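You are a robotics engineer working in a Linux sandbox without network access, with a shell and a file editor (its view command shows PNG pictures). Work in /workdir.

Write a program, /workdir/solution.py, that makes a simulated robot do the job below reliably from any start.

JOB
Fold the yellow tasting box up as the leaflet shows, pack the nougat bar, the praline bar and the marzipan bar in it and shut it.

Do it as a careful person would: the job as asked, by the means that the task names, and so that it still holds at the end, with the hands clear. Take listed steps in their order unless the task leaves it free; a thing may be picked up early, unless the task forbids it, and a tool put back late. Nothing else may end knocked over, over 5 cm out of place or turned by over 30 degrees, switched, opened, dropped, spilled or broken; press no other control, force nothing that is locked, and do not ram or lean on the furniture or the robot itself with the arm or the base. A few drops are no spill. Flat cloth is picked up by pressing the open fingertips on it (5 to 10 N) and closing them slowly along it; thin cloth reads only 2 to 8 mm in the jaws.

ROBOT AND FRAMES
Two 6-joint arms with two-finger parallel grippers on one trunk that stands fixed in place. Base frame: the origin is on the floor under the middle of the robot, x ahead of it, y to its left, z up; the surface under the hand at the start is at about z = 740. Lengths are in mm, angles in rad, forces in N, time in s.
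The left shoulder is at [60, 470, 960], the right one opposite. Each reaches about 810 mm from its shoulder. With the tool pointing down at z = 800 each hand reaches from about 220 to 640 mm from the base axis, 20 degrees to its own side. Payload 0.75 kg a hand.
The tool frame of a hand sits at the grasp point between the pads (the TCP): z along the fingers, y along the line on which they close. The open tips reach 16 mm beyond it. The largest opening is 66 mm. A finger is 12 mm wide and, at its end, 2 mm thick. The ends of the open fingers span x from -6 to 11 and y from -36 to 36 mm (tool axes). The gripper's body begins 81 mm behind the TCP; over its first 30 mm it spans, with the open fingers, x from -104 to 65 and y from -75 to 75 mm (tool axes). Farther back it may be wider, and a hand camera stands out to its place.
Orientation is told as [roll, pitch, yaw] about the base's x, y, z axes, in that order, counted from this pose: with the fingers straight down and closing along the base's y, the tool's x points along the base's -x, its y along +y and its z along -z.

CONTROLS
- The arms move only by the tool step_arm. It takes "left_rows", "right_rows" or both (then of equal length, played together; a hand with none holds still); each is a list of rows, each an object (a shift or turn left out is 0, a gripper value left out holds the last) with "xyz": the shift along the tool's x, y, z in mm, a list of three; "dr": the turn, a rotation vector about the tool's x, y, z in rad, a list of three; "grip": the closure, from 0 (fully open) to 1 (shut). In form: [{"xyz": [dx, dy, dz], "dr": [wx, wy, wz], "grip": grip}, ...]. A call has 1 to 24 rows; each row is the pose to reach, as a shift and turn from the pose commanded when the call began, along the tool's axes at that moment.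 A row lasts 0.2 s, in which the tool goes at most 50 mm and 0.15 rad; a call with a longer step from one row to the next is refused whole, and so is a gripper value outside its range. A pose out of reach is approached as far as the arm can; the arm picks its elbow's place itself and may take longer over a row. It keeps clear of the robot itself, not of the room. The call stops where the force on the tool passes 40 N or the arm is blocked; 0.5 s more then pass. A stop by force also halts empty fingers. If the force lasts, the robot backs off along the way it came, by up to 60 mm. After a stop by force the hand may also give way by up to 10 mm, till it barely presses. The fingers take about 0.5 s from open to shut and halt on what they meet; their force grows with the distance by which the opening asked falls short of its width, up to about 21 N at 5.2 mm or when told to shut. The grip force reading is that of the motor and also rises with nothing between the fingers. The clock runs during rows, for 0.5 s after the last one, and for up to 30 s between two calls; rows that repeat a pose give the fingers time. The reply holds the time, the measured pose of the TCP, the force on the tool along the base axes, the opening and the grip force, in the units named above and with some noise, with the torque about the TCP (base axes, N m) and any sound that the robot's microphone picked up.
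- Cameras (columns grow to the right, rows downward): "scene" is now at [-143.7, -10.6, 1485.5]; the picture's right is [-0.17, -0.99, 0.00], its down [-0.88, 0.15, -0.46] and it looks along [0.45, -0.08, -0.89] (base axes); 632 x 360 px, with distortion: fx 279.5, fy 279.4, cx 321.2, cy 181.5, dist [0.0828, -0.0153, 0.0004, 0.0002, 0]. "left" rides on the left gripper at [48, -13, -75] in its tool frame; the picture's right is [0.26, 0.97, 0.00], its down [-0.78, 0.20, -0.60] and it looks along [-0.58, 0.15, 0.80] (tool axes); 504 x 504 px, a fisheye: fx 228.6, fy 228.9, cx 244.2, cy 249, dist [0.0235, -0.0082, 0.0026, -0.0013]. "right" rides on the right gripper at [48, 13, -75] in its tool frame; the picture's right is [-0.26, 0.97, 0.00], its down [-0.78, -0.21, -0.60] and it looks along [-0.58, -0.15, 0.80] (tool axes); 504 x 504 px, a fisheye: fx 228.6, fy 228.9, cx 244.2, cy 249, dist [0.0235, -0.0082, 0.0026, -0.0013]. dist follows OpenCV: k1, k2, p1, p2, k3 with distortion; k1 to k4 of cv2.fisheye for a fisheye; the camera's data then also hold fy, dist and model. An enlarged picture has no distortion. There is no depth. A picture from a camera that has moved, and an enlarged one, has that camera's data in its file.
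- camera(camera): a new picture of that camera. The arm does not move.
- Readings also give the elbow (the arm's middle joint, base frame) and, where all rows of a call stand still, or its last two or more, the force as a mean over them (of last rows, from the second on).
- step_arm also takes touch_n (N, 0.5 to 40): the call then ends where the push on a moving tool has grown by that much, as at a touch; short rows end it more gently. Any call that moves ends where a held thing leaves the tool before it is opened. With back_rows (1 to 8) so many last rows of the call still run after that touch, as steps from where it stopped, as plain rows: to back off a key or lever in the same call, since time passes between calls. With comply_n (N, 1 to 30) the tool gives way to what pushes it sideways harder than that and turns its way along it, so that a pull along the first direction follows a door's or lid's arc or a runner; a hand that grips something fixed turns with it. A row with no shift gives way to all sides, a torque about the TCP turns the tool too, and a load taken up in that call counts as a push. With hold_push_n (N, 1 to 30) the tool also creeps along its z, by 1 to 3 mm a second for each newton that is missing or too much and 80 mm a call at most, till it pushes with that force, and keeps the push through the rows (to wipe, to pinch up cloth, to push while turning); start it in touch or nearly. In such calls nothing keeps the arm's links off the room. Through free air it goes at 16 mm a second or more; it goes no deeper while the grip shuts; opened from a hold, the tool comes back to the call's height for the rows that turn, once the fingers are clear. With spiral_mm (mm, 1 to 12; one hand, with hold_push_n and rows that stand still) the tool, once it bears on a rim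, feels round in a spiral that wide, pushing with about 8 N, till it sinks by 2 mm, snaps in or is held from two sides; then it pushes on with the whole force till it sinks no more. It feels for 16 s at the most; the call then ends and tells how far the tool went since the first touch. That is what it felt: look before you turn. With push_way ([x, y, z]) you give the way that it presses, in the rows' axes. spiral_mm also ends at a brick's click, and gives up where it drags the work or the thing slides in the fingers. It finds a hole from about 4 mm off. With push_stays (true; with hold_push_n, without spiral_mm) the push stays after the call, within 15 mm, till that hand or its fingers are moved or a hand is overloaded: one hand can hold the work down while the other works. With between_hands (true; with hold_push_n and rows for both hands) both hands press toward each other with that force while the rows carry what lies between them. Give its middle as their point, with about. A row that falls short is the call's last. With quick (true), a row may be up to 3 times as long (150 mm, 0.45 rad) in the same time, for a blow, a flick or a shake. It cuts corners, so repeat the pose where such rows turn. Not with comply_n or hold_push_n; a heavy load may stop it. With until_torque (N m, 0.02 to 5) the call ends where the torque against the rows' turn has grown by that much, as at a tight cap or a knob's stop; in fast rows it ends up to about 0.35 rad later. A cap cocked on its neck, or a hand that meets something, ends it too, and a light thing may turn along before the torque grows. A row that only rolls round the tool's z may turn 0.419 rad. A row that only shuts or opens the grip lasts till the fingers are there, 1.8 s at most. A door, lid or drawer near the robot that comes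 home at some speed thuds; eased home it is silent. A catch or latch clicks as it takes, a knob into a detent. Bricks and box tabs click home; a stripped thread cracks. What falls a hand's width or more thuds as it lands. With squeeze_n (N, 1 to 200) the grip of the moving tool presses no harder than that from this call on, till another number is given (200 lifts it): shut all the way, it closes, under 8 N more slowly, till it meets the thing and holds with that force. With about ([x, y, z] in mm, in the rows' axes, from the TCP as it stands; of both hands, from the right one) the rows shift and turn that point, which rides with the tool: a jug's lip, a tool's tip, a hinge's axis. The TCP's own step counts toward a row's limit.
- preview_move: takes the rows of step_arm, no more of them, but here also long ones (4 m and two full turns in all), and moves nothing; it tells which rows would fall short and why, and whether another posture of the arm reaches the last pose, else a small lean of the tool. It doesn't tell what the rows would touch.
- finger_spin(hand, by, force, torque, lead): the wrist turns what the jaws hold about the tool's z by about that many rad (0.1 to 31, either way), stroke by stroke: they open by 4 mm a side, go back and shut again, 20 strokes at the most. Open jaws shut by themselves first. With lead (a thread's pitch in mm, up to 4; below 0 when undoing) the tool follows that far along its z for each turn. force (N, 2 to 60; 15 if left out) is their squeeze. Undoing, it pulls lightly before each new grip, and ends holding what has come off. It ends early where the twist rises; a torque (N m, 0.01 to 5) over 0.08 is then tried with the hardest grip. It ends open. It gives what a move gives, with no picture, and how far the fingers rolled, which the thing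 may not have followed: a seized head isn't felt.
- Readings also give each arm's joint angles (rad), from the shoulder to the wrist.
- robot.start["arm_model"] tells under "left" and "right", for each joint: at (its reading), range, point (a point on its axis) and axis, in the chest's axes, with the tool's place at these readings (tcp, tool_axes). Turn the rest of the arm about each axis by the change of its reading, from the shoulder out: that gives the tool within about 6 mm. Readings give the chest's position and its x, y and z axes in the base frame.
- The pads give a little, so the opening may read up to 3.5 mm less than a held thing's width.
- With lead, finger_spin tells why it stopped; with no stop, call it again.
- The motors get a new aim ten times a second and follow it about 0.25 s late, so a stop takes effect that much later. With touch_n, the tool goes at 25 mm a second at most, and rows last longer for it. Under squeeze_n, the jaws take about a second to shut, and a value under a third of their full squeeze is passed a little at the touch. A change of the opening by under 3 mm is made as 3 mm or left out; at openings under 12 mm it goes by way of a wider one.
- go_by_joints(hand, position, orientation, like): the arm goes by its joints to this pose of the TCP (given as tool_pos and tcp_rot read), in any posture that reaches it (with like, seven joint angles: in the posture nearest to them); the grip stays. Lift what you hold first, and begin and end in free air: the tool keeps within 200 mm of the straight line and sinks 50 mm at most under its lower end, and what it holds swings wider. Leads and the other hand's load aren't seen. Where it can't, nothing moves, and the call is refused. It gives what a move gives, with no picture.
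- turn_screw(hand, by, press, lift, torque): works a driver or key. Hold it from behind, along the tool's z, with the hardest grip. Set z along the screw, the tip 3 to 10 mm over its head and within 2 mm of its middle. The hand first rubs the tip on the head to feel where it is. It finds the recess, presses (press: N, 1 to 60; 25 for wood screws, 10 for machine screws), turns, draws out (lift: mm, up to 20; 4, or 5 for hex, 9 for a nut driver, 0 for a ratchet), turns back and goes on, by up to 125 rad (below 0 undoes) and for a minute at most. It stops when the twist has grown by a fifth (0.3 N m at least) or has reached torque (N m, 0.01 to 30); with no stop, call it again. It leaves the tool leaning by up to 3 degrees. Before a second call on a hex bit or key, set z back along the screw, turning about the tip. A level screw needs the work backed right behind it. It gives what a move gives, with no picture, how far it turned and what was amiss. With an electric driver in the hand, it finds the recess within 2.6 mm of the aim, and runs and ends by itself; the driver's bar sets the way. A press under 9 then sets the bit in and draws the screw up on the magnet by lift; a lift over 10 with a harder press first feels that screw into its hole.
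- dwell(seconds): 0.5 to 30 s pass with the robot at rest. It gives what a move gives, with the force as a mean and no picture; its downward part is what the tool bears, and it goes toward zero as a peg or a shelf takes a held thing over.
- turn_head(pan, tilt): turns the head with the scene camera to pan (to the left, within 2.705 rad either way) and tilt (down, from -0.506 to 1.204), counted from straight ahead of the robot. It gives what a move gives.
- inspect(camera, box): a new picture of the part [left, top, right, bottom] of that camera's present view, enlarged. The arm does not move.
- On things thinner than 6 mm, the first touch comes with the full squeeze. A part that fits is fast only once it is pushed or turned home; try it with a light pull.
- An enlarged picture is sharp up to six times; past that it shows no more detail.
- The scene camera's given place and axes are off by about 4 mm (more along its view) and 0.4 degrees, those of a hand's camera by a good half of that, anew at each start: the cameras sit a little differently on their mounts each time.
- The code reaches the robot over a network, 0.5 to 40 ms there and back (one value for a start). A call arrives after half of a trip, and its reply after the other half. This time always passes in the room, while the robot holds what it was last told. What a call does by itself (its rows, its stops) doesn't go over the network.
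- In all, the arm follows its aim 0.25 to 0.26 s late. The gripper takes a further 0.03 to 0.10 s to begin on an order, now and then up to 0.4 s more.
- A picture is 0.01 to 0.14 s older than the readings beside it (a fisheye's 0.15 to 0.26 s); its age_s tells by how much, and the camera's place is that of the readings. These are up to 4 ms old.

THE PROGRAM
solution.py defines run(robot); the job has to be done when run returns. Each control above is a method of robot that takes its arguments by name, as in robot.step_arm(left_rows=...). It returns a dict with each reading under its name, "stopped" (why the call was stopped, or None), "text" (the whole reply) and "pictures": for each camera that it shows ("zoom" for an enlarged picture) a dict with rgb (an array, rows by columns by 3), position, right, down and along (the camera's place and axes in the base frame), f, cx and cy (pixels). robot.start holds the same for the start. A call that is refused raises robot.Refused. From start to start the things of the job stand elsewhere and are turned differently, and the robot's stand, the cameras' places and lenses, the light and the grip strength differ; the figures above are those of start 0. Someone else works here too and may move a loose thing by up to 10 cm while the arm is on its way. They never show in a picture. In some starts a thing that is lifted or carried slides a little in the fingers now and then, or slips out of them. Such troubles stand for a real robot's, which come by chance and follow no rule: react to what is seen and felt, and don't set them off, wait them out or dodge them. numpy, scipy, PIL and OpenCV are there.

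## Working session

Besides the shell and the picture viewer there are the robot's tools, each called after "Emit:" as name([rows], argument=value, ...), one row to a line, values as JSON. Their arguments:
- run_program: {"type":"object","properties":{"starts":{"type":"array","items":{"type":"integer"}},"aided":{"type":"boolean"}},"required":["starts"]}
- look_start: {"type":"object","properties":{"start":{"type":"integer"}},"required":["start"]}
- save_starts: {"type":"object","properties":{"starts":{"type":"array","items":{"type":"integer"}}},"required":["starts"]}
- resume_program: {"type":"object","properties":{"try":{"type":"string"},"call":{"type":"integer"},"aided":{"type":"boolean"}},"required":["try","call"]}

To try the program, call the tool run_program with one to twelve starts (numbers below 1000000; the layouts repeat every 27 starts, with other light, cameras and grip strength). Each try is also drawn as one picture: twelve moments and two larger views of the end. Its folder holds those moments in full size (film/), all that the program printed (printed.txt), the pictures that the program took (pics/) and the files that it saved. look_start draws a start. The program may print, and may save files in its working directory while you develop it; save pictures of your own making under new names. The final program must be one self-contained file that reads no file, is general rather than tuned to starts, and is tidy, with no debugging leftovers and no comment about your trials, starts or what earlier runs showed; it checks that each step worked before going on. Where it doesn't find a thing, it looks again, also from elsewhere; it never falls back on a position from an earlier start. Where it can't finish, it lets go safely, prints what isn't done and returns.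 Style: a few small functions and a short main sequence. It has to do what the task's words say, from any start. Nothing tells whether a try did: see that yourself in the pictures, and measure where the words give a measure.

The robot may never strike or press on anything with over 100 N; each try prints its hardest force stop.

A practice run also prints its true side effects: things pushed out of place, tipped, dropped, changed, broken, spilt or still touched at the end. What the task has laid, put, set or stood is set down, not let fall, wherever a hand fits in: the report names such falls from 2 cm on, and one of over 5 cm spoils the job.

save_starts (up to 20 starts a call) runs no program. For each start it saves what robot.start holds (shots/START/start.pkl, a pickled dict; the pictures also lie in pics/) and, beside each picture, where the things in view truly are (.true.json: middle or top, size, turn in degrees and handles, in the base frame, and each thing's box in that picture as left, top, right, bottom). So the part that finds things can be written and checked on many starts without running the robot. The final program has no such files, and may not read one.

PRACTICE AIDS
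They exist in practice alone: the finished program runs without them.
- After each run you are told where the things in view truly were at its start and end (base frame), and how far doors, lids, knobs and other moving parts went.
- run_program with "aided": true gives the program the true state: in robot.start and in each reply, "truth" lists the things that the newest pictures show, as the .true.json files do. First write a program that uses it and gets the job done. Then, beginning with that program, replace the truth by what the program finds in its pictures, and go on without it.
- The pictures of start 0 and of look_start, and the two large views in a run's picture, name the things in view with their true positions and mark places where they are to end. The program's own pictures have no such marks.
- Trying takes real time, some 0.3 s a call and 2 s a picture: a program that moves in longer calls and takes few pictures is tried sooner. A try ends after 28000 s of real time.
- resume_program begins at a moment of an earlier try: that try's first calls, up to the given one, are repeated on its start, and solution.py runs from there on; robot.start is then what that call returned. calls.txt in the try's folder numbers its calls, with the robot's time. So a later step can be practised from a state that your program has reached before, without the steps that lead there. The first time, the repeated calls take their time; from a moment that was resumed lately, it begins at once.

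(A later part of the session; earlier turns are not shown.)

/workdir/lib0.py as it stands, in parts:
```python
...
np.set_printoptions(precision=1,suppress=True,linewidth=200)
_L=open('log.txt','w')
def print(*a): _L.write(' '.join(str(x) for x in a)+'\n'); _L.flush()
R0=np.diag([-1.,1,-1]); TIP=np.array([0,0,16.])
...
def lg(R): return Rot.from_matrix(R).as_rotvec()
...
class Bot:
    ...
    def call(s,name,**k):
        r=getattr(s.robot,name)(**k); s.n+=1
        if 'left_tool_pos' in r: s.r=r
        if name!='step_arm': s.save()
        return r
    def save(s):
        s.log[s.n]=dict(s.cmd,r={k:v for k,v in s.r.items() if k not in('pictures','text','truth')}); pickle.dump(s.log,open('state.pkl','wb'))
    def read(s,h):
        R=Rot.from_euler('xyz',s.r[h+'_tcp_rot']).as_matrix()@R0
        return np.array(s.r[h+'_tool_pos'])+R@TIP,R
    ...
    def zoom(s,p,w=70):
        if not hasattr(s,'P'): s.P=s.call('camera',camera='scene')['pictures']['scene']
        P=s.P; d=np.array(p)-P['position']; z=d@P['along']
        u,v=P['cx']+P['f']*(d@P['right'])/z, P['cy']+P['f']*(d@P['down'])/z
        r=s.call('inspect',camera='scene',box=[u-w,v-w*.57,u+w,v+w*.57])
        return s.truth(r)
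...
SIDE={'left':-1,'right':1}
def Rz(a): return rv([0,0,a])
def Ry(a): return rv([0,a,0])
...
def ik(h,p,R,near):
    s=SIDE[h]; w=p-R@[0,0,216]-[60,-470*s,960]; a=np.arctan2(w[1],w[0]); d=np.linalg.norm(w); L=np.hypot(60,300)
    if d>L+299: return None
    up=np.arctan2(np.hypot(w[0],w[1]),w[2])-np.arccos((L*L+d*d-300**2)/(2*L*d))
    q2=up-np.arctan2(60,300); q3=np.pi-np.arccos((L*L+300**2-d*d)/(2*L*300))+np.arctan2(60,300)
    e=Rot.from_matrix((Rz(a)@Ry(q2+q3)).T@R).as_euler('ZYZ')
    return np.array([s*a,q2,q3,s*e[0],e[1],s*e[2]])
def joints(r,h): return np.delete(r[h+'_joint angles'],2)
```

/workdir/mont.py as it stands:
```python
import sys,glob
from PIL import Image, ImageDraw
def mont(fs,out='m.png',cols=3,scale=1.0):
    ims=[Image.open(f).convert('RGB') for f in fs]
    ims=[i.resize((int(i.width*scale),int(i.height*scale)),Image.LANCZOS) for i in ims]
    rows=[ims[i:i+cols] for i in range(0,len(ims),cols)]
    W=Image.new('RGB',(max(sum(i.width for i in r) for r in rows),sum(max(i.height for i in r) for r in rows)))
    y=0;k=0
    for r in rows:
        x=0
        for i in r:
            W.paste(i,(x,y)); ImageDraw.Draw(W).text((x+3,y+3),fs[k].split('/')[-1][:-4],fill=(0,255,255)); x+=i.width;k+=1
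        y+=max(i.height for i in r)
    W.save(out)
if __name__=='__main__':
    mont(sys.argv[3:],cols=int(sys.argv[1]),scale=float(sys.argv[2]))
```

Emit:
resume_program(try="004_start0", call=20, aided=true)

```text
start 0: the program ran to its end; ended at 43 s after 37 calls; force stops 0; side effects: tasting is still touched; picture: runs/007_start0/film.png
truly, at the start (base frame, mm): yellow tasting box middle [451.0, 51.0, 741.0], turned -165.0 degrees; nougat bar middle [348.0, -268.0, 750.0], turned -109.0 degrees; yellow tasting box inside top [451.0, 49.0, 743.0], turned -165.0 degrees; praline bar middle [462.0, -299.0, 750.0], turned -160.0 degrees; marzipan bar middle [493.0, 418.0, 750.0], turned -143.0 degrees; yellow tasting box inner wall middle [418.0, 170.0, 741.0], turned to 0.0 degrees (shut 90.0, open 0.0); yellow tasting box wall top middle [424.0, 149.0, 741.0], turned to -0.0 degrees (shut 90.0, open 0.0); yellow tasting box front wall middle [429.0, 128.0, 741.0], turned to -0.0 degrees (shut 90.0, open 0.0); yellow tasting box right back ear middle [375.0, -52.0, 741.0], turned to 0.0 degrees (shut 90.0, open 0.0); yellow tasting box right lid wing middle [405.0, -125.0, 741.0], turned to 0.0 degrees (shut 90.0, open 0.0); yellow tasting box right front ear middle [333.0, 102.0, 741.0], turned to -0.0 degrees (shut 90.0, open 0.0); yellow tasting box right side middle [354.0, 24.0, 741.0], turned to 0.0 degrees (shut 90.0, open 0.0); yellow tasting box left front ear middle [526.0, 155.0, 741.0], turned to 0.0 degrees (shut 90.0, open 0.0); yellow tasting box lid middle [492.0, -99.0, 741.0], turned to -0.0 degrees (shut 90.0, open 0.0); yellow tasting box back wall middle [472.0, -27.0, 741.0], turned to -0.0 degrees (shut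 90.0, open 0.0); yellow tasting box lid flap middle [510.0, -167.0, 741.0], turned to 0.0 degrees (shut 90.0, open 0.0)
truly, at the end (base frame, mm): yellow tasting box middle [451.0, 51.0, 741.0], turned -165.0 degrees; nougat bar middle [348.0, -268.0, 750.0], turned -109.0 degrees; yellow tasting box inside top [451.0, 49.0, 743.0], turned -165.0 degrees; praline bar middle [462.0, -299.0, 750.0], turned -160.0 degrees; marzipan bar middle [493.0, 418.0, 750.0], turned -143.0 degrees; yellow tasting box front wall middle [429.0, 128.0, 741.0], turned to 0.0 degrees (shut 90.0, open 0.0); yellow tasting box wall top middle [424.0, 149.0, 741.0], turned to -0.0 degrees (shut 90.0, open 0.0); yellow tasting box left side middle [547.0, 77.0, 741.0], turned to 0.0 degrees (shut 90.0, open 0.0); yellow tasting box right side middle [354.0, 24.0, 741.0], turned to 0.0 degrees (shut 90.0, open 0.0); yellow tasting box left front ear middle [526.0, 155.0, 742.0], turned to 0.0 degrees (shut 90.0, open 0.0); yellow tasting box inner wall middle [418.0, 170.0, 741.0], turned to -0.0 degrees (shut 90.0, open 0.0); yellow tasting box back wall middle [472.0, -27.0, 741.0], turned to 0.0 degrees (shut 90.0, open 0.0); yellow tasting box right back ear middle [375.0, -52.0, 741.0], turned to 0.0 degrees (shut 90.0, open 0.0); yellow tasting box left back ear middle [568.0, 0.0, 741.0], turned to 0.0 degrees (shut 90.0, open 0.0); yellow tasting box right front ear middle [333.0, 102.0, 742.0], turned to -0.0 degrees (shut 90.0, open 0.0); yellow tasting box right lid wing middle [405.0, -125.0, 741.0], turned to 0.0 degrees (shut 90.0, open 0.0)
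truly, parts that move: yellow tasting box inner wall turns from 90 (shut) to 0 (open) degrees: 0 at the start, 0 to 0 on the way, -0 at the end; yellow tasting box wall top turns from 90 (shut) to 0 (open) degrees: -0 at the start, -0 to -0 on the way, -0 at the end; yellow tasting box front wall turns from 90 (shut) to 0 (open) degrees: -0 at the start, -0 to -0 on the way, 0 at the end; yellow tasting box right back ear turns from 90 (shut) to 0 (open) degrees: 0 at the start, 0 to 0 on the way, 0 at the end; yellow tasting box right lid wing turns from 90 (shut) to 0 (open) degrees: 0 at the start, 0 to 0 on the way, 0 at the end; yellow tasting box right front ear turns from 90 (shut) to 0 (open) degrees: -0 at the start, -0 to -0 on the way, -0 at the end; yellow tasting box right side turns from 90 (shut) to 0 (open) degrees: 0 at the start, 0 to 0 on the way, 0 at the end; yellow tasting box left front ear turns from 90 (shut) to 0 (open) degrees: 0 at the start, 0 to 0 on the way, 0 at the end
```

```bash
cd /workdir; R=$(ls -d runs/* | tail -1); cut -c1-110 $R/log.txt;  python3 mont.py 3 0.8 $(ls $R/pics/*.png | grep -v 000_ | grep -v scene | tail -8| head -9 | sed -n '1p;2p;3p;5p;7p;8p')
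```

```text
[  70.4   44.8   87.8  -59.2   37.9 -169.4]
  TXT right hand out of reach, approached as far as the arm can: row 15 (row 15: joint 6 at its end (1 is at t
#21  right at [354.5   9.6 831.4] cmd-at [-1.2  4.3 -9.5] [ 1.3 -1.2 -2.6] F [-2.7, -12.0, 1.6] gap 66.0
  TXT right hand out of reach, approached as far as the arm can: row 1 (row 1: joint 6 at its end (1 is at the
#22  right at [355.1   8.9 823.6] cmd-at [ -1.8   5.  -51.8] [ 2.  -1.2 -2.8] F [-4.4, -10.5, 3.6] gap 66.0
#23  right at [355.4   9.3 821.1] cmd-at [ -2.1   4.6 -52.3] [ 2.3 -1.2 -2.9] F [-4.3, -11.0, 2.5] gap 66.0
#24  right at [355.4   9.7 819.2] cmd-at [ -2.1   4.2 -53.4] [ 2.4 -1.1 -3. ] F [-4.9, -10.2, 2.4] gap 66.0
#25  right at [354.4  10.3 816.3] cmd-at [ -1.1   3.6 -53.4] [ 2.3 -1.6 -2.9] F [-5.3, -11.7, 3.1] gap 66.0
#26  right at [354.9  10.6 813.2] cmd-at [ -1.5   3.3 -53.3] [ 2.7 -1.5 -3. ] F [-3.9, -10.3, 2.9] gap 66.0
#27  right at [354.6  11.8 810.6] cmd-at [ -1.2   2.2 -53.8] [ 2.5 -1.8 -2.9] F [-4.6, -11.8, 3.1] gap 66.0
  TXT right hand out of reach, approached as far as the arm can: row 1 (row 1: joint 6 at its end (1 is at the
#28  right at [354.5  11.9 810.5] cmd-at [ -1.1   2.1 -56.7] [ 2.4 -1.9 -2.9] F [-4.6, -11.9, 3.0] gap 66.0
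#30  right at [358.5  11.2 810.5] cmd-at [ -2.2   3.5 -56.7] [ 2.3 -2.  -2.5] F [-5.4, -10.7, 2.4] gap 66.0
#31  right at [360.8  13.1 810.9] cmd-at [ -1.6   2.4 -57.1] [ 2.1 -1.9 -2.5] F [-5.3, -11.9, 2.0] gap 66.0
#32  right at [363.1  14.7 811.4] cmd-at [ -1.    1.6 -57.6] [ 2.1 -1.9 -2.5] F [-5.2, -11.6, 1.7] gap 66.0
#33  right at [366.   15.1 811.7] cmd-at [ -1.    2.  -57.9] [ 2.1 -1.9 -2.6] F [-4.8, -12.5, 2.5] gap 66.0
#34  right at [369.   16.7 811.1] cmd-at [ -1.1   1.2 -57.3] [ 2.  -2.  -2.6] F [-6.0, -11.3, 2.0] gap 66.0
#35  right at [371.4  17.7 810.8] cmd-at [ -0.6   1.  -57. ] [ 2.  -2.  -2.6] F [-5.3, -11.5, 2.2] gap 66.0
#36  right at [374.7  18.1 810.8] cmd-at [ -1.    1.4 -57. ] [ 2.  -2.  -2.6] F [-5.7, -11.4, 2.2] gap 66.0
#37  right at [377.8  19.6 810.5] cmd-at [ -1.3   0.6 -56.7] [ 2.  -2.  -2.6] F [-5.4, -11.6, 2.3] gap 66.0
#39 truth: BOX [451.0, 51.0, 741.0] -165.0 tilt 0
#41  right at [378.1  19.5 810.7] cmd-at [ -1.1   0.9 -53.8] [ 2.1 -2.1 -2.6] F [-4.5, -10.3, 1.7] gap 66.0
#42  right at [378.   19.4 811.9] cmd-at [ -0.5   1.1 -52. ] [ 2.3 -2.1 -2.8] F [-4.3, -10.1, 0.0] gap 66.0
#43  right at [378.2  19.4 812.4] cmd-at [ -0.2   1.2 -49.6] [ 2.5 -2.3 -2.7] F [-4.4, -9.2, -0.1] gap 66.0
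#44 truth: BOX [451.0, 51.0, 741.0] -165.0 tilt 0
#45  right at [378.6  18.4 812.3] cmd-at [ -0.1   2.3 -46.5] [ 2.8 -2.4 -2.7] F [-3.4, -6.9, -1.8] gap 66.0
#46  right at [379.7  17.9 813.3] cmd-at [ -0.8   3.  -44.4] [ 3.  -2.5 -2.7] F [-3.8, -6.9, -2.5] gap 66.0
#47  right at [379.5  17.2 812.9] cmd-at [ -0.1   3.8 -41. ] [ 3.4 -2.6 -2.7] F [-1.0, -2.8, -3.7] gap 66.0
#48 truth: BOX [451.0, 51.0, 741.0] -165.0 tilt 0
#49  right at [380.   17.7 814.1] cmd-at [ -0.1   3.5 -39.3] [ 3.4 -2.8 -2.6] F [-1.3, -5.3, -4.4] gap 66.0
#50  right at [380.   17.7 814.8] cmd-at [  0.4   3.6 -37. ] [ 3.6 -2.7 -2.7] F [-0.8, -4.6, -4.8] gap 66.0
#51  right at [380.4  17.  815.1] cmd-at [  0.5   4.4 -34.2] [ 3.9 -2.9 -2.7] F [-1.1, -2.6, -6.0] gap 66.0
#52 truth: BOX [451.0, 51.0, 741.0] -165.0 tilt 0
#53  right at [381.   17.9 817. ] cmd-at [  0.4   3.7 -33.1] [ 3.9 -2.9 -2.7] F [-1.0, -3.0, -5.9] gap 66.0
#54  right at [381.8  18.5 819. ] cmd-at [ -0.    3.2 -32.1] [ 4.  -3.  -2.7] F [-1.0, -2.2, -6.2] gap 66.0
#55  right at [382.5  18.7 822.3] cmd-at [ -0.2   3.1 -32.4] [ 4.2 -2.9 -2.7] F [-0.7, -2.0, -6.2] gap 66.0
#56 truth: BOX [451.0, 51.0, 741.0] -165.0 tilt 0
#57 truth: BOX [451.0, 51.0, 741.0] -165.0 tilt 0
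```

View /workdir/m.png

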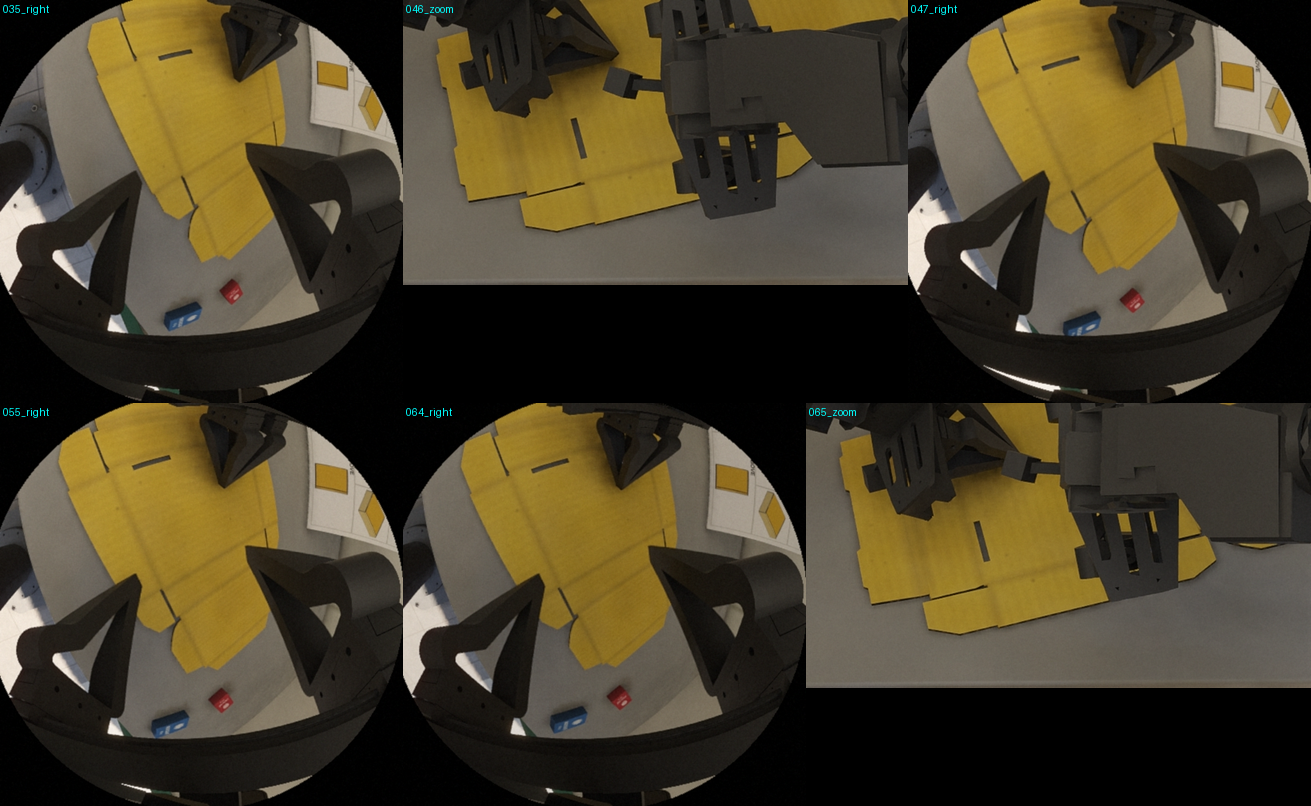

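```bash
mkdir -p /workdir/src; cd /workdir; cat > vis0.py <<'E'
import numpy as np, cv2, json
from scipy.spatial.transform import Rotation as Rot
def rv(v): return cv2.Rodrigues(np.array(v,float))[0]
def load(f):
    P=json.load(open(f+'.json')); P['rgb']=cv2.imread(f+'.png')[:,:,::-1].copy()
    for k in('position','right','down','along'):P[k]=np.array(P[k])
    return P
def pix(P,c):
    r=np.hypot(c[...,0],c[...,1])+1e-9
    if P.get('model')=='fisheye':
        t=np.arctan2(r,c[...,2]); k=P['dist']; s=t*(1+k[0]*t**2+k[1]*t**4+k[2]*t**6+k[3]*t**8)/r
    else: s=1/c[...,2]
    return np.stack([P['cx']+P['f']*s*c[...,0],P['cy']+P.get('fy',P['f'])*s*c[...,1]],-1)
half=[(0,-139.5),(27,-139.5),(28.5,-142.5),(61,-142.5),(62.5,-139.5),(75.5,-139.5),(78.5,-104.8),(78.5,-98.5),(82.5,-98.5),(84,-98.5),(84,-104.8),(106,-104.8),(116,-85),(116,-58.5),(118.3,-58.5),(118.3,59.5),(116,59.5),(116,84),(106.5,103.5),(84,103.5),(84,99.7),(77.5,99.7),(77.5,106),(84,108.3),(89.5,111.5),(97.5,121),(105.8,137.5),(105.8,195),(77.5,206),(77.5,213),(72,213),(60.5,242),(0,242)]
slot=[(26.5,-56.5),(26.5,-52),(63,-52),(63,-56.5),(26.5,-56.5)]
def samples(half=half,slot=slot):
    X=[];N=[];I=[]
    for pi,poly in enumerate((half,slot)):
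        for i,(a,b) in enumerate(zip(poly,poly[1:])):
            a,b=np.array(a,float),np.array(b,float); L=np.linalg.norm(b-a)
            if L<5: continue
            d=(b-a)/L; n=int(L/3)
            for t in (np.arange(n)+.5)/n*(L-3)+1.5:
                for s in(1,-1):
                    X.append([s*(a+t*d)[0],(a+t*d)[1],3]); N.append([s*d[1],-d[0],0]); I.append(pi*100+i)
    return np.array(X),np.array(N),np.array(I)
def fit(P,R,t,S=samples(),ranges=(30,30,20,12,8,5,3,3,3),dof=np.ones(6),dbg=None):
    """box->camera c=R X+t"""
    X,N,I=S
    im=P['rgb'].astype('f4'); c=cv2.GaussianBlur(np.minimum(im[...,0],im[...,1]*1.15)-1.15*im[...,2],(0,0),.7); lum=im.mean(2)
    ref=np.percentile(c[c>20],60)
    for rg in ranges:
        C=X@R.T+t; u=pix(P,C); T=np.cross(N,[0,0,1.])
        du=pix(P,C+.1*T@R.T)-u; n=np.stack([du[:,1],-du[:,0]],1); n/=np.linalg.norm(n,axis=1)[:,None]
        n*=np.sign(((pix(P,C+.1*N@R.T)-u)*n).sum(1))[:,None]
        s=np.arange(-rg-5,rg+5.01,.5); Q=(u[:,None]+s[None,:,None]*n[:,None]).astype('f4')
        f=cv2.remap(c,Q[...,0],Q[...,1],cv2.INTER_LINEAR); l=cv2.remap(lum,Q[...,0],Q[...,1],cv2.INTER_LINEAR)
        g=(f[:,:-2]-f[:,2:]); g=g[:,9:-9]; ss=s[10:-10]
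        ok=(l[:,20:]>.45*l[:,:-20])|(I>=100)[:,None]
        k=np.argmax(g*ok*np.exp(-(ss/rg)**2/2),1).clip(1,len(ss)-2); a=np.arange(len(k))
        g0,g1,g2=g[a,k-1],g[a,k],g[a,k+1]
        d=ss[k]+.25*np.clip((g0-g2)/(g0-2*g1+g2-1e-6),-1,1)
        good=(g1>.12*ref)&ok[a,k]
        J=np.zeros((len(X),6))
        for j in range(6):
            e=np.eye(3)[j%3]; dC=np.cross(e,C-t)*1e-3 if j<3 else e*.1
            J[:,j]=((pix(P,C+dC)-u)*n).sum(1)
        x=np.zeros(6)
        for it in range(6):
            r=d-J@x; w=good/(1+(r/max(rg/4*(2 if it<2 else 1),.5))**2)**2
            x=np.linalg.solve(J.T@(J*w[:,None])+1e-3*np.eye(6),J.T@(w*d))
        R=rv(x[:3]*1e-3)@R; t=t+x[3:]*.1
    r=d-J@x; inl=good&(abs(r)<1.5)
    if dbg is not None:
        dbg.update(u=u,r=r,inl=inl,scale=((pix(P,C+.1*N@R.T)-u)*n).sum(1)*10,sd=np.sqrt(np.diag(np.linalg.inv(J.T@(J*w[:,None])))))
    return R,t,inl.sum(),np.sqrt(np.mean(r[inl]**2))
def camR(P): return np.array([P['right'],P['down'],P['along']])
E
cat > an.py <<'E'
from vis0 import *
import glob,pickle
exec(open('lib0.py').read().replace("_L=open('log.txt','w')","").replace("def print(*a)","def print_(*a)"))
L=pickle.load(open('runs/006_start0/state.pkl','rb'))
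Rb=rv([0,0,np.radians(-164.7)]); o=np.array([451,51,740.])
D=[];res=[]
for h,n0 in(('left',6),('right',95)):
  fs=[f for f in sorted(glob.glob(f'runs/006_start0/pics/*_{h}.png')) if '000_' not in f]
  for i,f in enumerate(fs[:22 if h=='left' else 14]):
    P=load(f[:-4]); K=camR(P); dbg={}
    R,t,n,rms=fit(P,K@Rb,K@(o-P['position']),dbg=dbg)
    Kt=R@Rb.T; pt=o-Kt.T@t
    r=L[n0+4*i]['r']; Q=Rot.from_euler('xyz',r[h+'_tcp_rot']).as_matrix()@R0; p=np.array(r[h+'_tool_pos'])+Q@TIP
    dR=Kt.T@K; tip=pt+dR@(p-P['position'])
    print(h[0],i,n,round(rms,2),'cam',Q.T@(P['position']-p),'dtip',tip-p,'drot',np.degrees(lg(dR)),'tool',np.degrees(Q.T@lg(dR)))
    D.append((h,p,Q,tip,dR@Q,n,rms,L[n0+4*i],L[n0+4*i-1])); res.append(dbg)
pickle.dump((D,res),open('cal.pkl','wb'))
E
python3 an.py
```

```text
l 0 322 0.22 cam [ 46.8 -14.1 -91.2] dtip [5.9 5.  0.8] drot [2.4 1.5 0.4] tool [ 2.5 -0.4  1.5]
l 1 277 0.23 cam [ 47.  -14.2 -91.4] dtip [ 2.4  8.7 -1.6] drot [ 1.3  1.7 -4.6] tool [-0.2  1.9  4.7]
l 2 142 0.27 cam [ 46.7 -13.9 -91.3] dtip [ 5.8  4.3 -3.3] drot [ 1.5  0.8 -1.9] tool [1.6 0.7 1.9]
l 3 169 0.2 cam [ 47.1 -13.7 -91. ] dtip [3.3 3.3 1.8] drot [-1.3 -1.5 -3.5] tool [1.  0.7 3.8]
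l 4 186 0.22 cam [ 46.8 -13.7 -91.4] dtip [ 0.3  1.6 -1.7] drot [-1.   1.2 -3.8] tool [0.2 1.8 3.7]
l 5 234 0.22 cam [ 46.9 -14.3 -91.1] dtip [-3.3 10.2 -2. ] drot [ 1.3  0.7 -2. ] tool [-0.8  1.8  1.5]
l 6 362 0.17 cam [ 47.  -13.9 -91.4] dtip [ 2.9 -0.8  1.4] drot [-2.8 -1.8 -3.1] tool [0.4 1.5 4.3]
l 7 271 0.22 cam [ 47.  -14.2 -91.7] dtip [-0.3  5.6  1.6] drot [-2.8  0.3 -2.9] tool [0.9 1.8 3.5]
l 8 353 0.29 cam [ 47.  -14.4 -91.2] dtip [-3.2  5.9 -2.4] drot [-1.5  2.1 -4.4] tool [-0.   3.1  4.1]
l 9 341 0.22 cam [ 46.8 -14.4 -91.4] dtip [6.9 4.4 0.3] drot [ 1.9  2.6 -0.2] tool [ 2.7 -0.3  1.9]
l 10 142 0.2 cam [ 47.  -14.1 -91.5] dtip [-1.2  4.6 -2.1] drot [ 0.7  2.3 -4.5] tool [-0.6  1.8  4.7]
l 11 333 0.23 cam [ 47.4 -14.6 -91.4] dtip [ 1.8 12.9 -3.2] drot [ 0.3  1.  -3.8] tool [-0.9  1.2  3.7]
l 12 357 0.23 cam [ 47.  -13.9 -91.1] dtip [6.6 6.4 1.8] drot [ 1.1  2.  -1.4] tool [1.1 1.5 1.9]
l 13 338 0.18 cam [ 47.  -14.2 -91.5] dtip [-1.2  0.1  1.3] drot [-2.3 -1.8 -3.9] tool [-0.4  1.5  4.6]
l 14 267 0.26 cam [ 46.6 -14.2 -91.1] dtip [ 1.7  7.5 -0.5] drot [-0.3  3.3 -1.5] tool [0.2 3.  2.1]
l 15 365 0.19 cam [ 47.1 -13.9 -90.9] dtip [6.7 9.6 2.3] drot [2.  2.1 0.5] tool [1.2 2.3 1.4]
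l 16 304 0.22 cam [ 46.5 -14.  -91.4] dtip [ 2.1  2.3 -0.5] drot [ 2.4 -0.3 -1.6] tool [1.3 0.6 2.5]
l 17 270 0.19 cam [ 47.1 -13.8 -91.5] dtip [8.4 8.1 0.4] drot [ 2.6  2.  -2.5] tool [0.1 1.2 4. ]
l 18 388 0.21 cam [ 46.8 -13.9 -91.4] dtip [5.9 5.8 0.5] drot [ 0.8  1.6 -1.4] tool [ 1.4 -0.2  1.8]
l 19 321 0.23 cam [ 46.7 -14.1 -91.5] dtip [ 6.8 10.2 -0.9] drot [ 2.8  0.9 -2.4] tool [-0.6  1.5  3.4]
l 20 198 0.19 cam [ 46.9 -13.9 -91.3] dtip [-3.   1.2 -2.6] drot [ 0.2  0.9 -2.9] tool [0.8 0.4 2.9]
l 21 264 0.21 cam [ 47.1 -14.3 -91.4] dtip [ 6.2  7.5 -0.7] drot [ 0.9  1.2 -1.9] tool [1.2 1.2 1.8]
r 0 293 0.32 cam [ 48.3  11.6 -91.5] dtip [-0.4 -6.8 14.6] drot [ 1.4  3.8 -4.3] tool [-0.8 -2.9  5.1]
r 1 198 0.27 cam [ 48.7  12.2 -92.1] dtip [ 0.2 -6.3  2.1] drot [ 2.4  1.4 -3.3] tool [2.  1.7 3.5]
r 2 306 0.37 cam [ 48.7  11.9 -92.1] dtip [-1.3 -1.9  8.9] drot [ 2.9  3.3 -4.9] tool [-0.2 -2.9  5.9]
r 3 369 0.28 cam [ 48.4  11.7 -92.3] dtip [ 7.9 -1.7 11.4] drot [ 1.8  2.9 -3.7] tool [-1.7  1.   4.6]
r 4 342 0.33 cam [ 48.2  11.9 -92.1] dtip [ 9.  -0.3 10.5] drot [ 2.   3.9 -5.3] tool [-1.6 -1.   6.7]
r 5 338 0.32 cam [ 48.4  11.6 -92.1] dtip [-1.2  0.2 12.7] drot [ 2.8  3.2 -4.8] tool [-1.7 -3.2  5.2]
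r 6 309 0.31 cam [ 48.5  11.7 -92.1] dtip [ 8.2 -1.7 12.6] drot [ 1.7  2.8 -3.5] tool [-2.7 -0.8  3.8]
r 7 341 0.27 cam [ 48.3  12.  -92.4] dtip [ 4.9 -2.6  8. ] drot [ 2.3  4.  -4.8] tool [-2.1  0.5  6.3]
r 8 204 0.38 cam [ 48.5  11.7 -92. ] dtip [-7.7 -6.4  2.3] drot [ 3.5  2.2 -4.8] tool [-0.  -3.   5.6]
r 9 271 0.35 cam [ 48.2  12.  -91.8] dtip [-4.8 -4.   4.5] drot [ 2.7  2.2 -3.5] tool [-0.9 -2.7  4. ]
r 10 262 0.35 cam [ 48.4  11.7 -92.1] dtip [-5.4 -3.6  4.1] drot [ 2.9  2.5 -3.8] tool [-1.  -3.   4.3]
r 11 331 0.27 cam [ 48.1  12.2 -91.7] dtip [-2.4 -6.1  8. ] drot [ 2.2  2.9 -3.3] tool [ 2.5 -1.6  3.8]
r 12 331 0.28 cam [ 48.4  12.  -92. ] dtip [-2.6 -5.8  6.9] drot [ 2.1  2.8 -3.3] tool [ 2.4 -1.9  3.7]
r 13 119 0.25 cam [ 48.5  12.1 -92.1] dtip [-3.4 -5.   3.2] drot [ 3.   3.5 -3.7] tool [-2.9 -0.3  5.1]
```

```bash
cd /workdir; cat > an2.py <<'E'
import pickle
exec(open('lib0.py').read().replace("_L=open('log.txt','w')","").replace("def print(*a)","def print_(*a)"))
D,res=pickle.load(open('cal.pkl','rb'))
def links(h,q):
    s=SIDE[h]; A=Rz(s*q[0]); B=A@Ry(q[1]); C=B@Ry(q[2]); E=C@Rz(s*q[3]); F=E@Ry(q[4]); R=F@Rz(s*q[5])
    S=np.array([60,-470*s,960.]); e=S+B@[60,0,300]; w=e+C@[0,0,300]
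    ax=[np.array([0,0,s]),A[:,1],A[:,1],s*C[:,2],E[:,1],s*R[:,2]]; pt=[S,S,e,w,w,w]
    m=[(1,.8,S+B@[0,0,200]),(2,.75,e+C@[0,0,170]),(5,.9,w+R@[-10,0,90])]
    tq=[sum(np.cross(c-pt[j],[0,0,-9.81e-3*k])@ax[j] for i,k,c in m if i>=j) for j in range(6)]
    return np.array(tq),ax,pt
from PIL import Image,ImageDraw
W=Image.new('RGB',(1500,520),'white'); G=ImageDraw.Draw(W)
for h,p,Q,tip,Qt,n,rms,l,lp in D:
    q=ik(h,p,Q,None); dq=ik(h,tip,Qt,None)-q; tq=links(h,q)[0]; hi=h=='right'
    mv=q-joints(lp['r'],h)
    for j in range(6):
        ox,oy=125+250*j,130+260*hi
        G.line([ox-120,oy,ox+120,oy],fill='grey');G.line([ox,oy-120,ox,oy+120],fill='grey')
        for k in(-2,2): G.line([ox-120,oy+k*20,ox+120,oy+k*20],fill=(220,220,220))
        x=tq[j]/[1,8,4,.9,.9,.1][j] if j else mv[j]
        u=ox+x*110; v=oy-np.degrees(dq[j])*20; G.ellipse([u-2,v-2,u+2,v+2],fill='red' if mv[j]>0 else 'blue')
W.save('m.png')
E
python3 an2.py
```

```text
Traceback (most recent call last):
  File "/workdir/an2.py", line 14, in <module>
    q=ik(h,p,Q,None); dq=ik(h,tip,Qt,None)-q; tq=links(h,q)[0]; hi=h=='right'
                         ~~~~~~~~~~~~~~~~~^~
TypeError: unsupported operand type(s) for -: 'float' and 'NoneType'
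```

View /workdir/m.png

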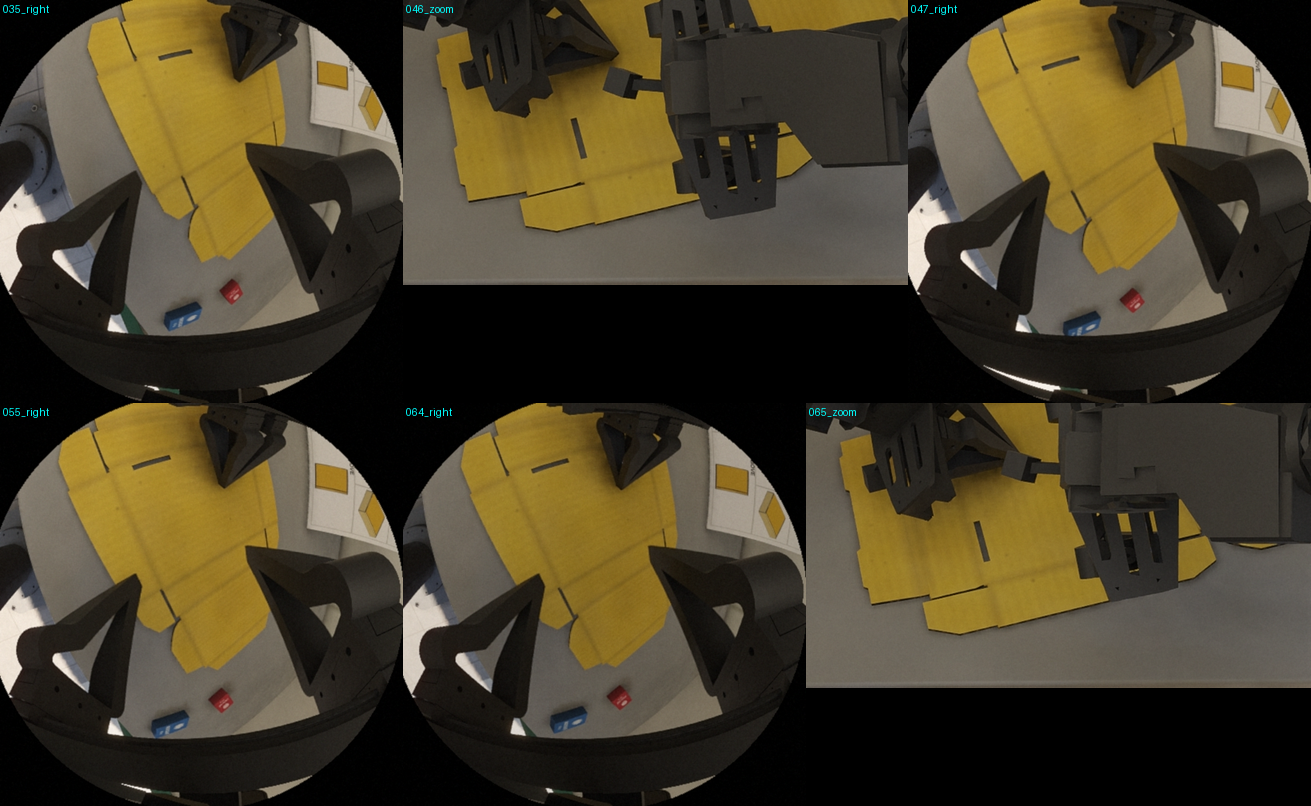

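```bash
cd /workdir; cat > an2.py <<'E'
import pickle
exec(open('lib0.py').read().replace("_L=open('log.txt','w')","").replace("def print(*a)","def print_(*a)"))
np.set_printoptions(precision=2)
D,res=pickle.load(open('cal.pkl','rb'))
def links(h,q):
    s=SIDE[h]; A=Rz(s*q[0]); B=A@Ry(q[1]); C=B@Ry(q[2]); E=C@Rz(s*q[3]); F=E@Ry(q[4]); R=F@Rz(s*q[5])
    S=np.array([60,-470*s,960.]); e=S+B@[60,0,300]; w=e+C@[0,0,300]
    ax=[np.array([0,0,s]),A[:,1],A[:,1],s*C[:,2],E[:,1],s*R[:,2]]; pt=[S,S,e,w,w,w]
    m=[(1,.8,S+B@[0,0,200]),(2,.75,e+C@[0,0,170]),(5,.9,w+R@[-10,0,90])]
    tq=[sum(np.cross(c-pt[j],[0,0,-9.81e-3*k])@ax[j] for i,k,c in m if i>=j) for j in range(6)]
    return np.array(tq),ax,pt
for hand in('left','right'):
  for terms in (['off'],['off','base'],['off','base','tool'],['off','base','tq'],['off','base','tool','tq'],['off','base','tool','tq','sg'],['off','base','tool','tq','mv'],['off','base','tool','tq','q'],['off','base','tool','tq','sin']):
    A=[];y=[]
    for h,p,Q,tip,Qt,n,rms,l,lp in D:
        if h!=hand: continue
        q=joints(l['r'],h); tq,ax,pt=links(h,q); mv=np.sign(q-joints(lp['r'],h))
        J=np.array([np.r_[np.cross(a,p-c),a*100] for a,c in zip(ax,pt)]).T*np.pi/180
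        I=np.eye(3); Z=0*I
        T=dict(off=J,base=np.c_[np.r_[I,Z],np.array([np.r_[np.cross(a,p-pt[0]),a*100] for a in I[:2]]).T*np.pi/180],tool=np.block([[Q,Z],[Z,Q*1.745]])[:,:5],tq=(J*tq)[:,1:],sg=(J*np.sign(tq))[:,3:],mv=J*mv,q=J*q,sin=np.c_[J*np.sin(q),J*np.cos(q)])
        A.append(np.hstack([T[t] for t in terms])); y.append(np.r_[tip-p,lg(Qt@Q.T)*100])
    A=np.vstack(A);y=np.concatenate(y)
    x=np.linalg.solve(A.T@A+.01*np.eye(A.shape[1]),A.T@y); r=(y-A@x).reshape(-1,6)
    print(hand,terms,r.std(0))
    if terms[-1] in('tq','sg','mv') and 'tool' in terms: print('     ',x)
E
python3 an2.py
```

```text
left ['off'] [2.89 3.16 1.51 1.11 1.13 1.75]
left ['off', 'base'] [2.55 2.96 1.5  1.15 1.4  1.76]
left ['off', 'base', 'tool'] [2.1  2.53 1.24 1.21 1.31 1.71]
left ['off', 'base', 'tq'] [2.36 2.68 1.66 1.16 1.2  1.72]
left ['off', 'base', 'tool', 'tq'] [1.77 2.08 1.52 1.09 1.06 1.75]
      [-0.16  3.46 -4.19  0.89  0.72 -3.74  6.12  0.99 -1.74 -2.25 -1.72 -0.03  3.15  3.    0.24  0.46 -0.19  1.43  2.14  0.42 -5.46]
left ['off', 'base', 'tool', 'tq', 'sg'] [1.73 2.02 1.53 1.08 1.09 1.73]
      [-0.11  3.9  -4.22  0.86  0.59 -3.74  6.37  1.37 -0.08 -2.32 -1.79 -0.18  3.21  3.06  0.24  0.42 -0.21  1.45  1.4   0.84 -0.33  0.22 -0.12 -0.35]
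left ['off', 'base', 'tool', 'tq', 'mv'] [1.77 2.08 1.52 1.09 1.06 1.75]
      [-0.16  3.46 -4.19  0.89  0.72 -3.74  6.12  0.99 -1.74 -2.25 -1.72 -0.03  3.15  3.    0.24  0.46 -0.19  1.43  2.14  0.42 -5.46  0.    0.    0.    0.    0.    0.  ]
left ['off', 'base', 'tool', 'tq', 'q'] [1.66 2.   1.47 1.03 0.96 1.29]
left ['off', 'base', 'tool', 'tq', 'sin'] [1.43 1.88 1.27 0.97 0.92 1.29]
right ['off'] [3.44 2.63 1.04 0.64 0.8  1.38]
right ['off', 'base'] [2.94 2.03 1.25 0.5  0.7  1.08]
right ['off', 'base', 'tool'] [1.26 1.32 0.93 0.5  0.73 1.18]
right ['off', 'base', 'tq'] [1.86 1.82 1.51 0.64 0.56 1.01]
right ['off', 'base', 'tool', 'tq'] [1.02 1.24 0.99 0.51 0.59 1.09]
      [-0.7   3.76 -3.12  2.71  0.23  2.94  2.11 -4.84  4.37  1.55 -1.07 -2.44  2.73 -4.23 -0.04 -0.11 -0.18  0.78  0.7   0.16 -0.36]
right ['off', 'base', 'tool', 'tq', 'sg'] [1.01 1.2  0.98 0.52 0.6  1.09]
      [-0.64  3.63 -2.59  2.66  0.15  3.    2.86 -5.02  4.33  1.54 -1.02 -2.88  3.13 -4.4  -0.09 -0.21 -0.18  0.68  1.65  0.33 -0.38 -0.3  -0.01 -0.07]
right ['off', 'base', 'tool', 'tq', 'mv'] [1.02 1.24 0.99 0.51 0.59 1.09]
      [-0.7   3.76 -3.12  2.71  0.23  2.94  2.11 -4.84  4.37  1.55 -1.07 -2.44  2.73 -4.23 -0.04 -0.11 -0.18  0.78  0.7   0.16 -0.36  0.    0.    0.    0.    0.    0.  ]
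right ['off', 'base', 'tool', 'tq', 'q'] [1.   0.99 0.72 0.43 0.69 0.98]
right ['off', 'base', 'tool', 'tq', 'sin'] [0.88 0.87 0.64 0.45 0.67 0.72]
```

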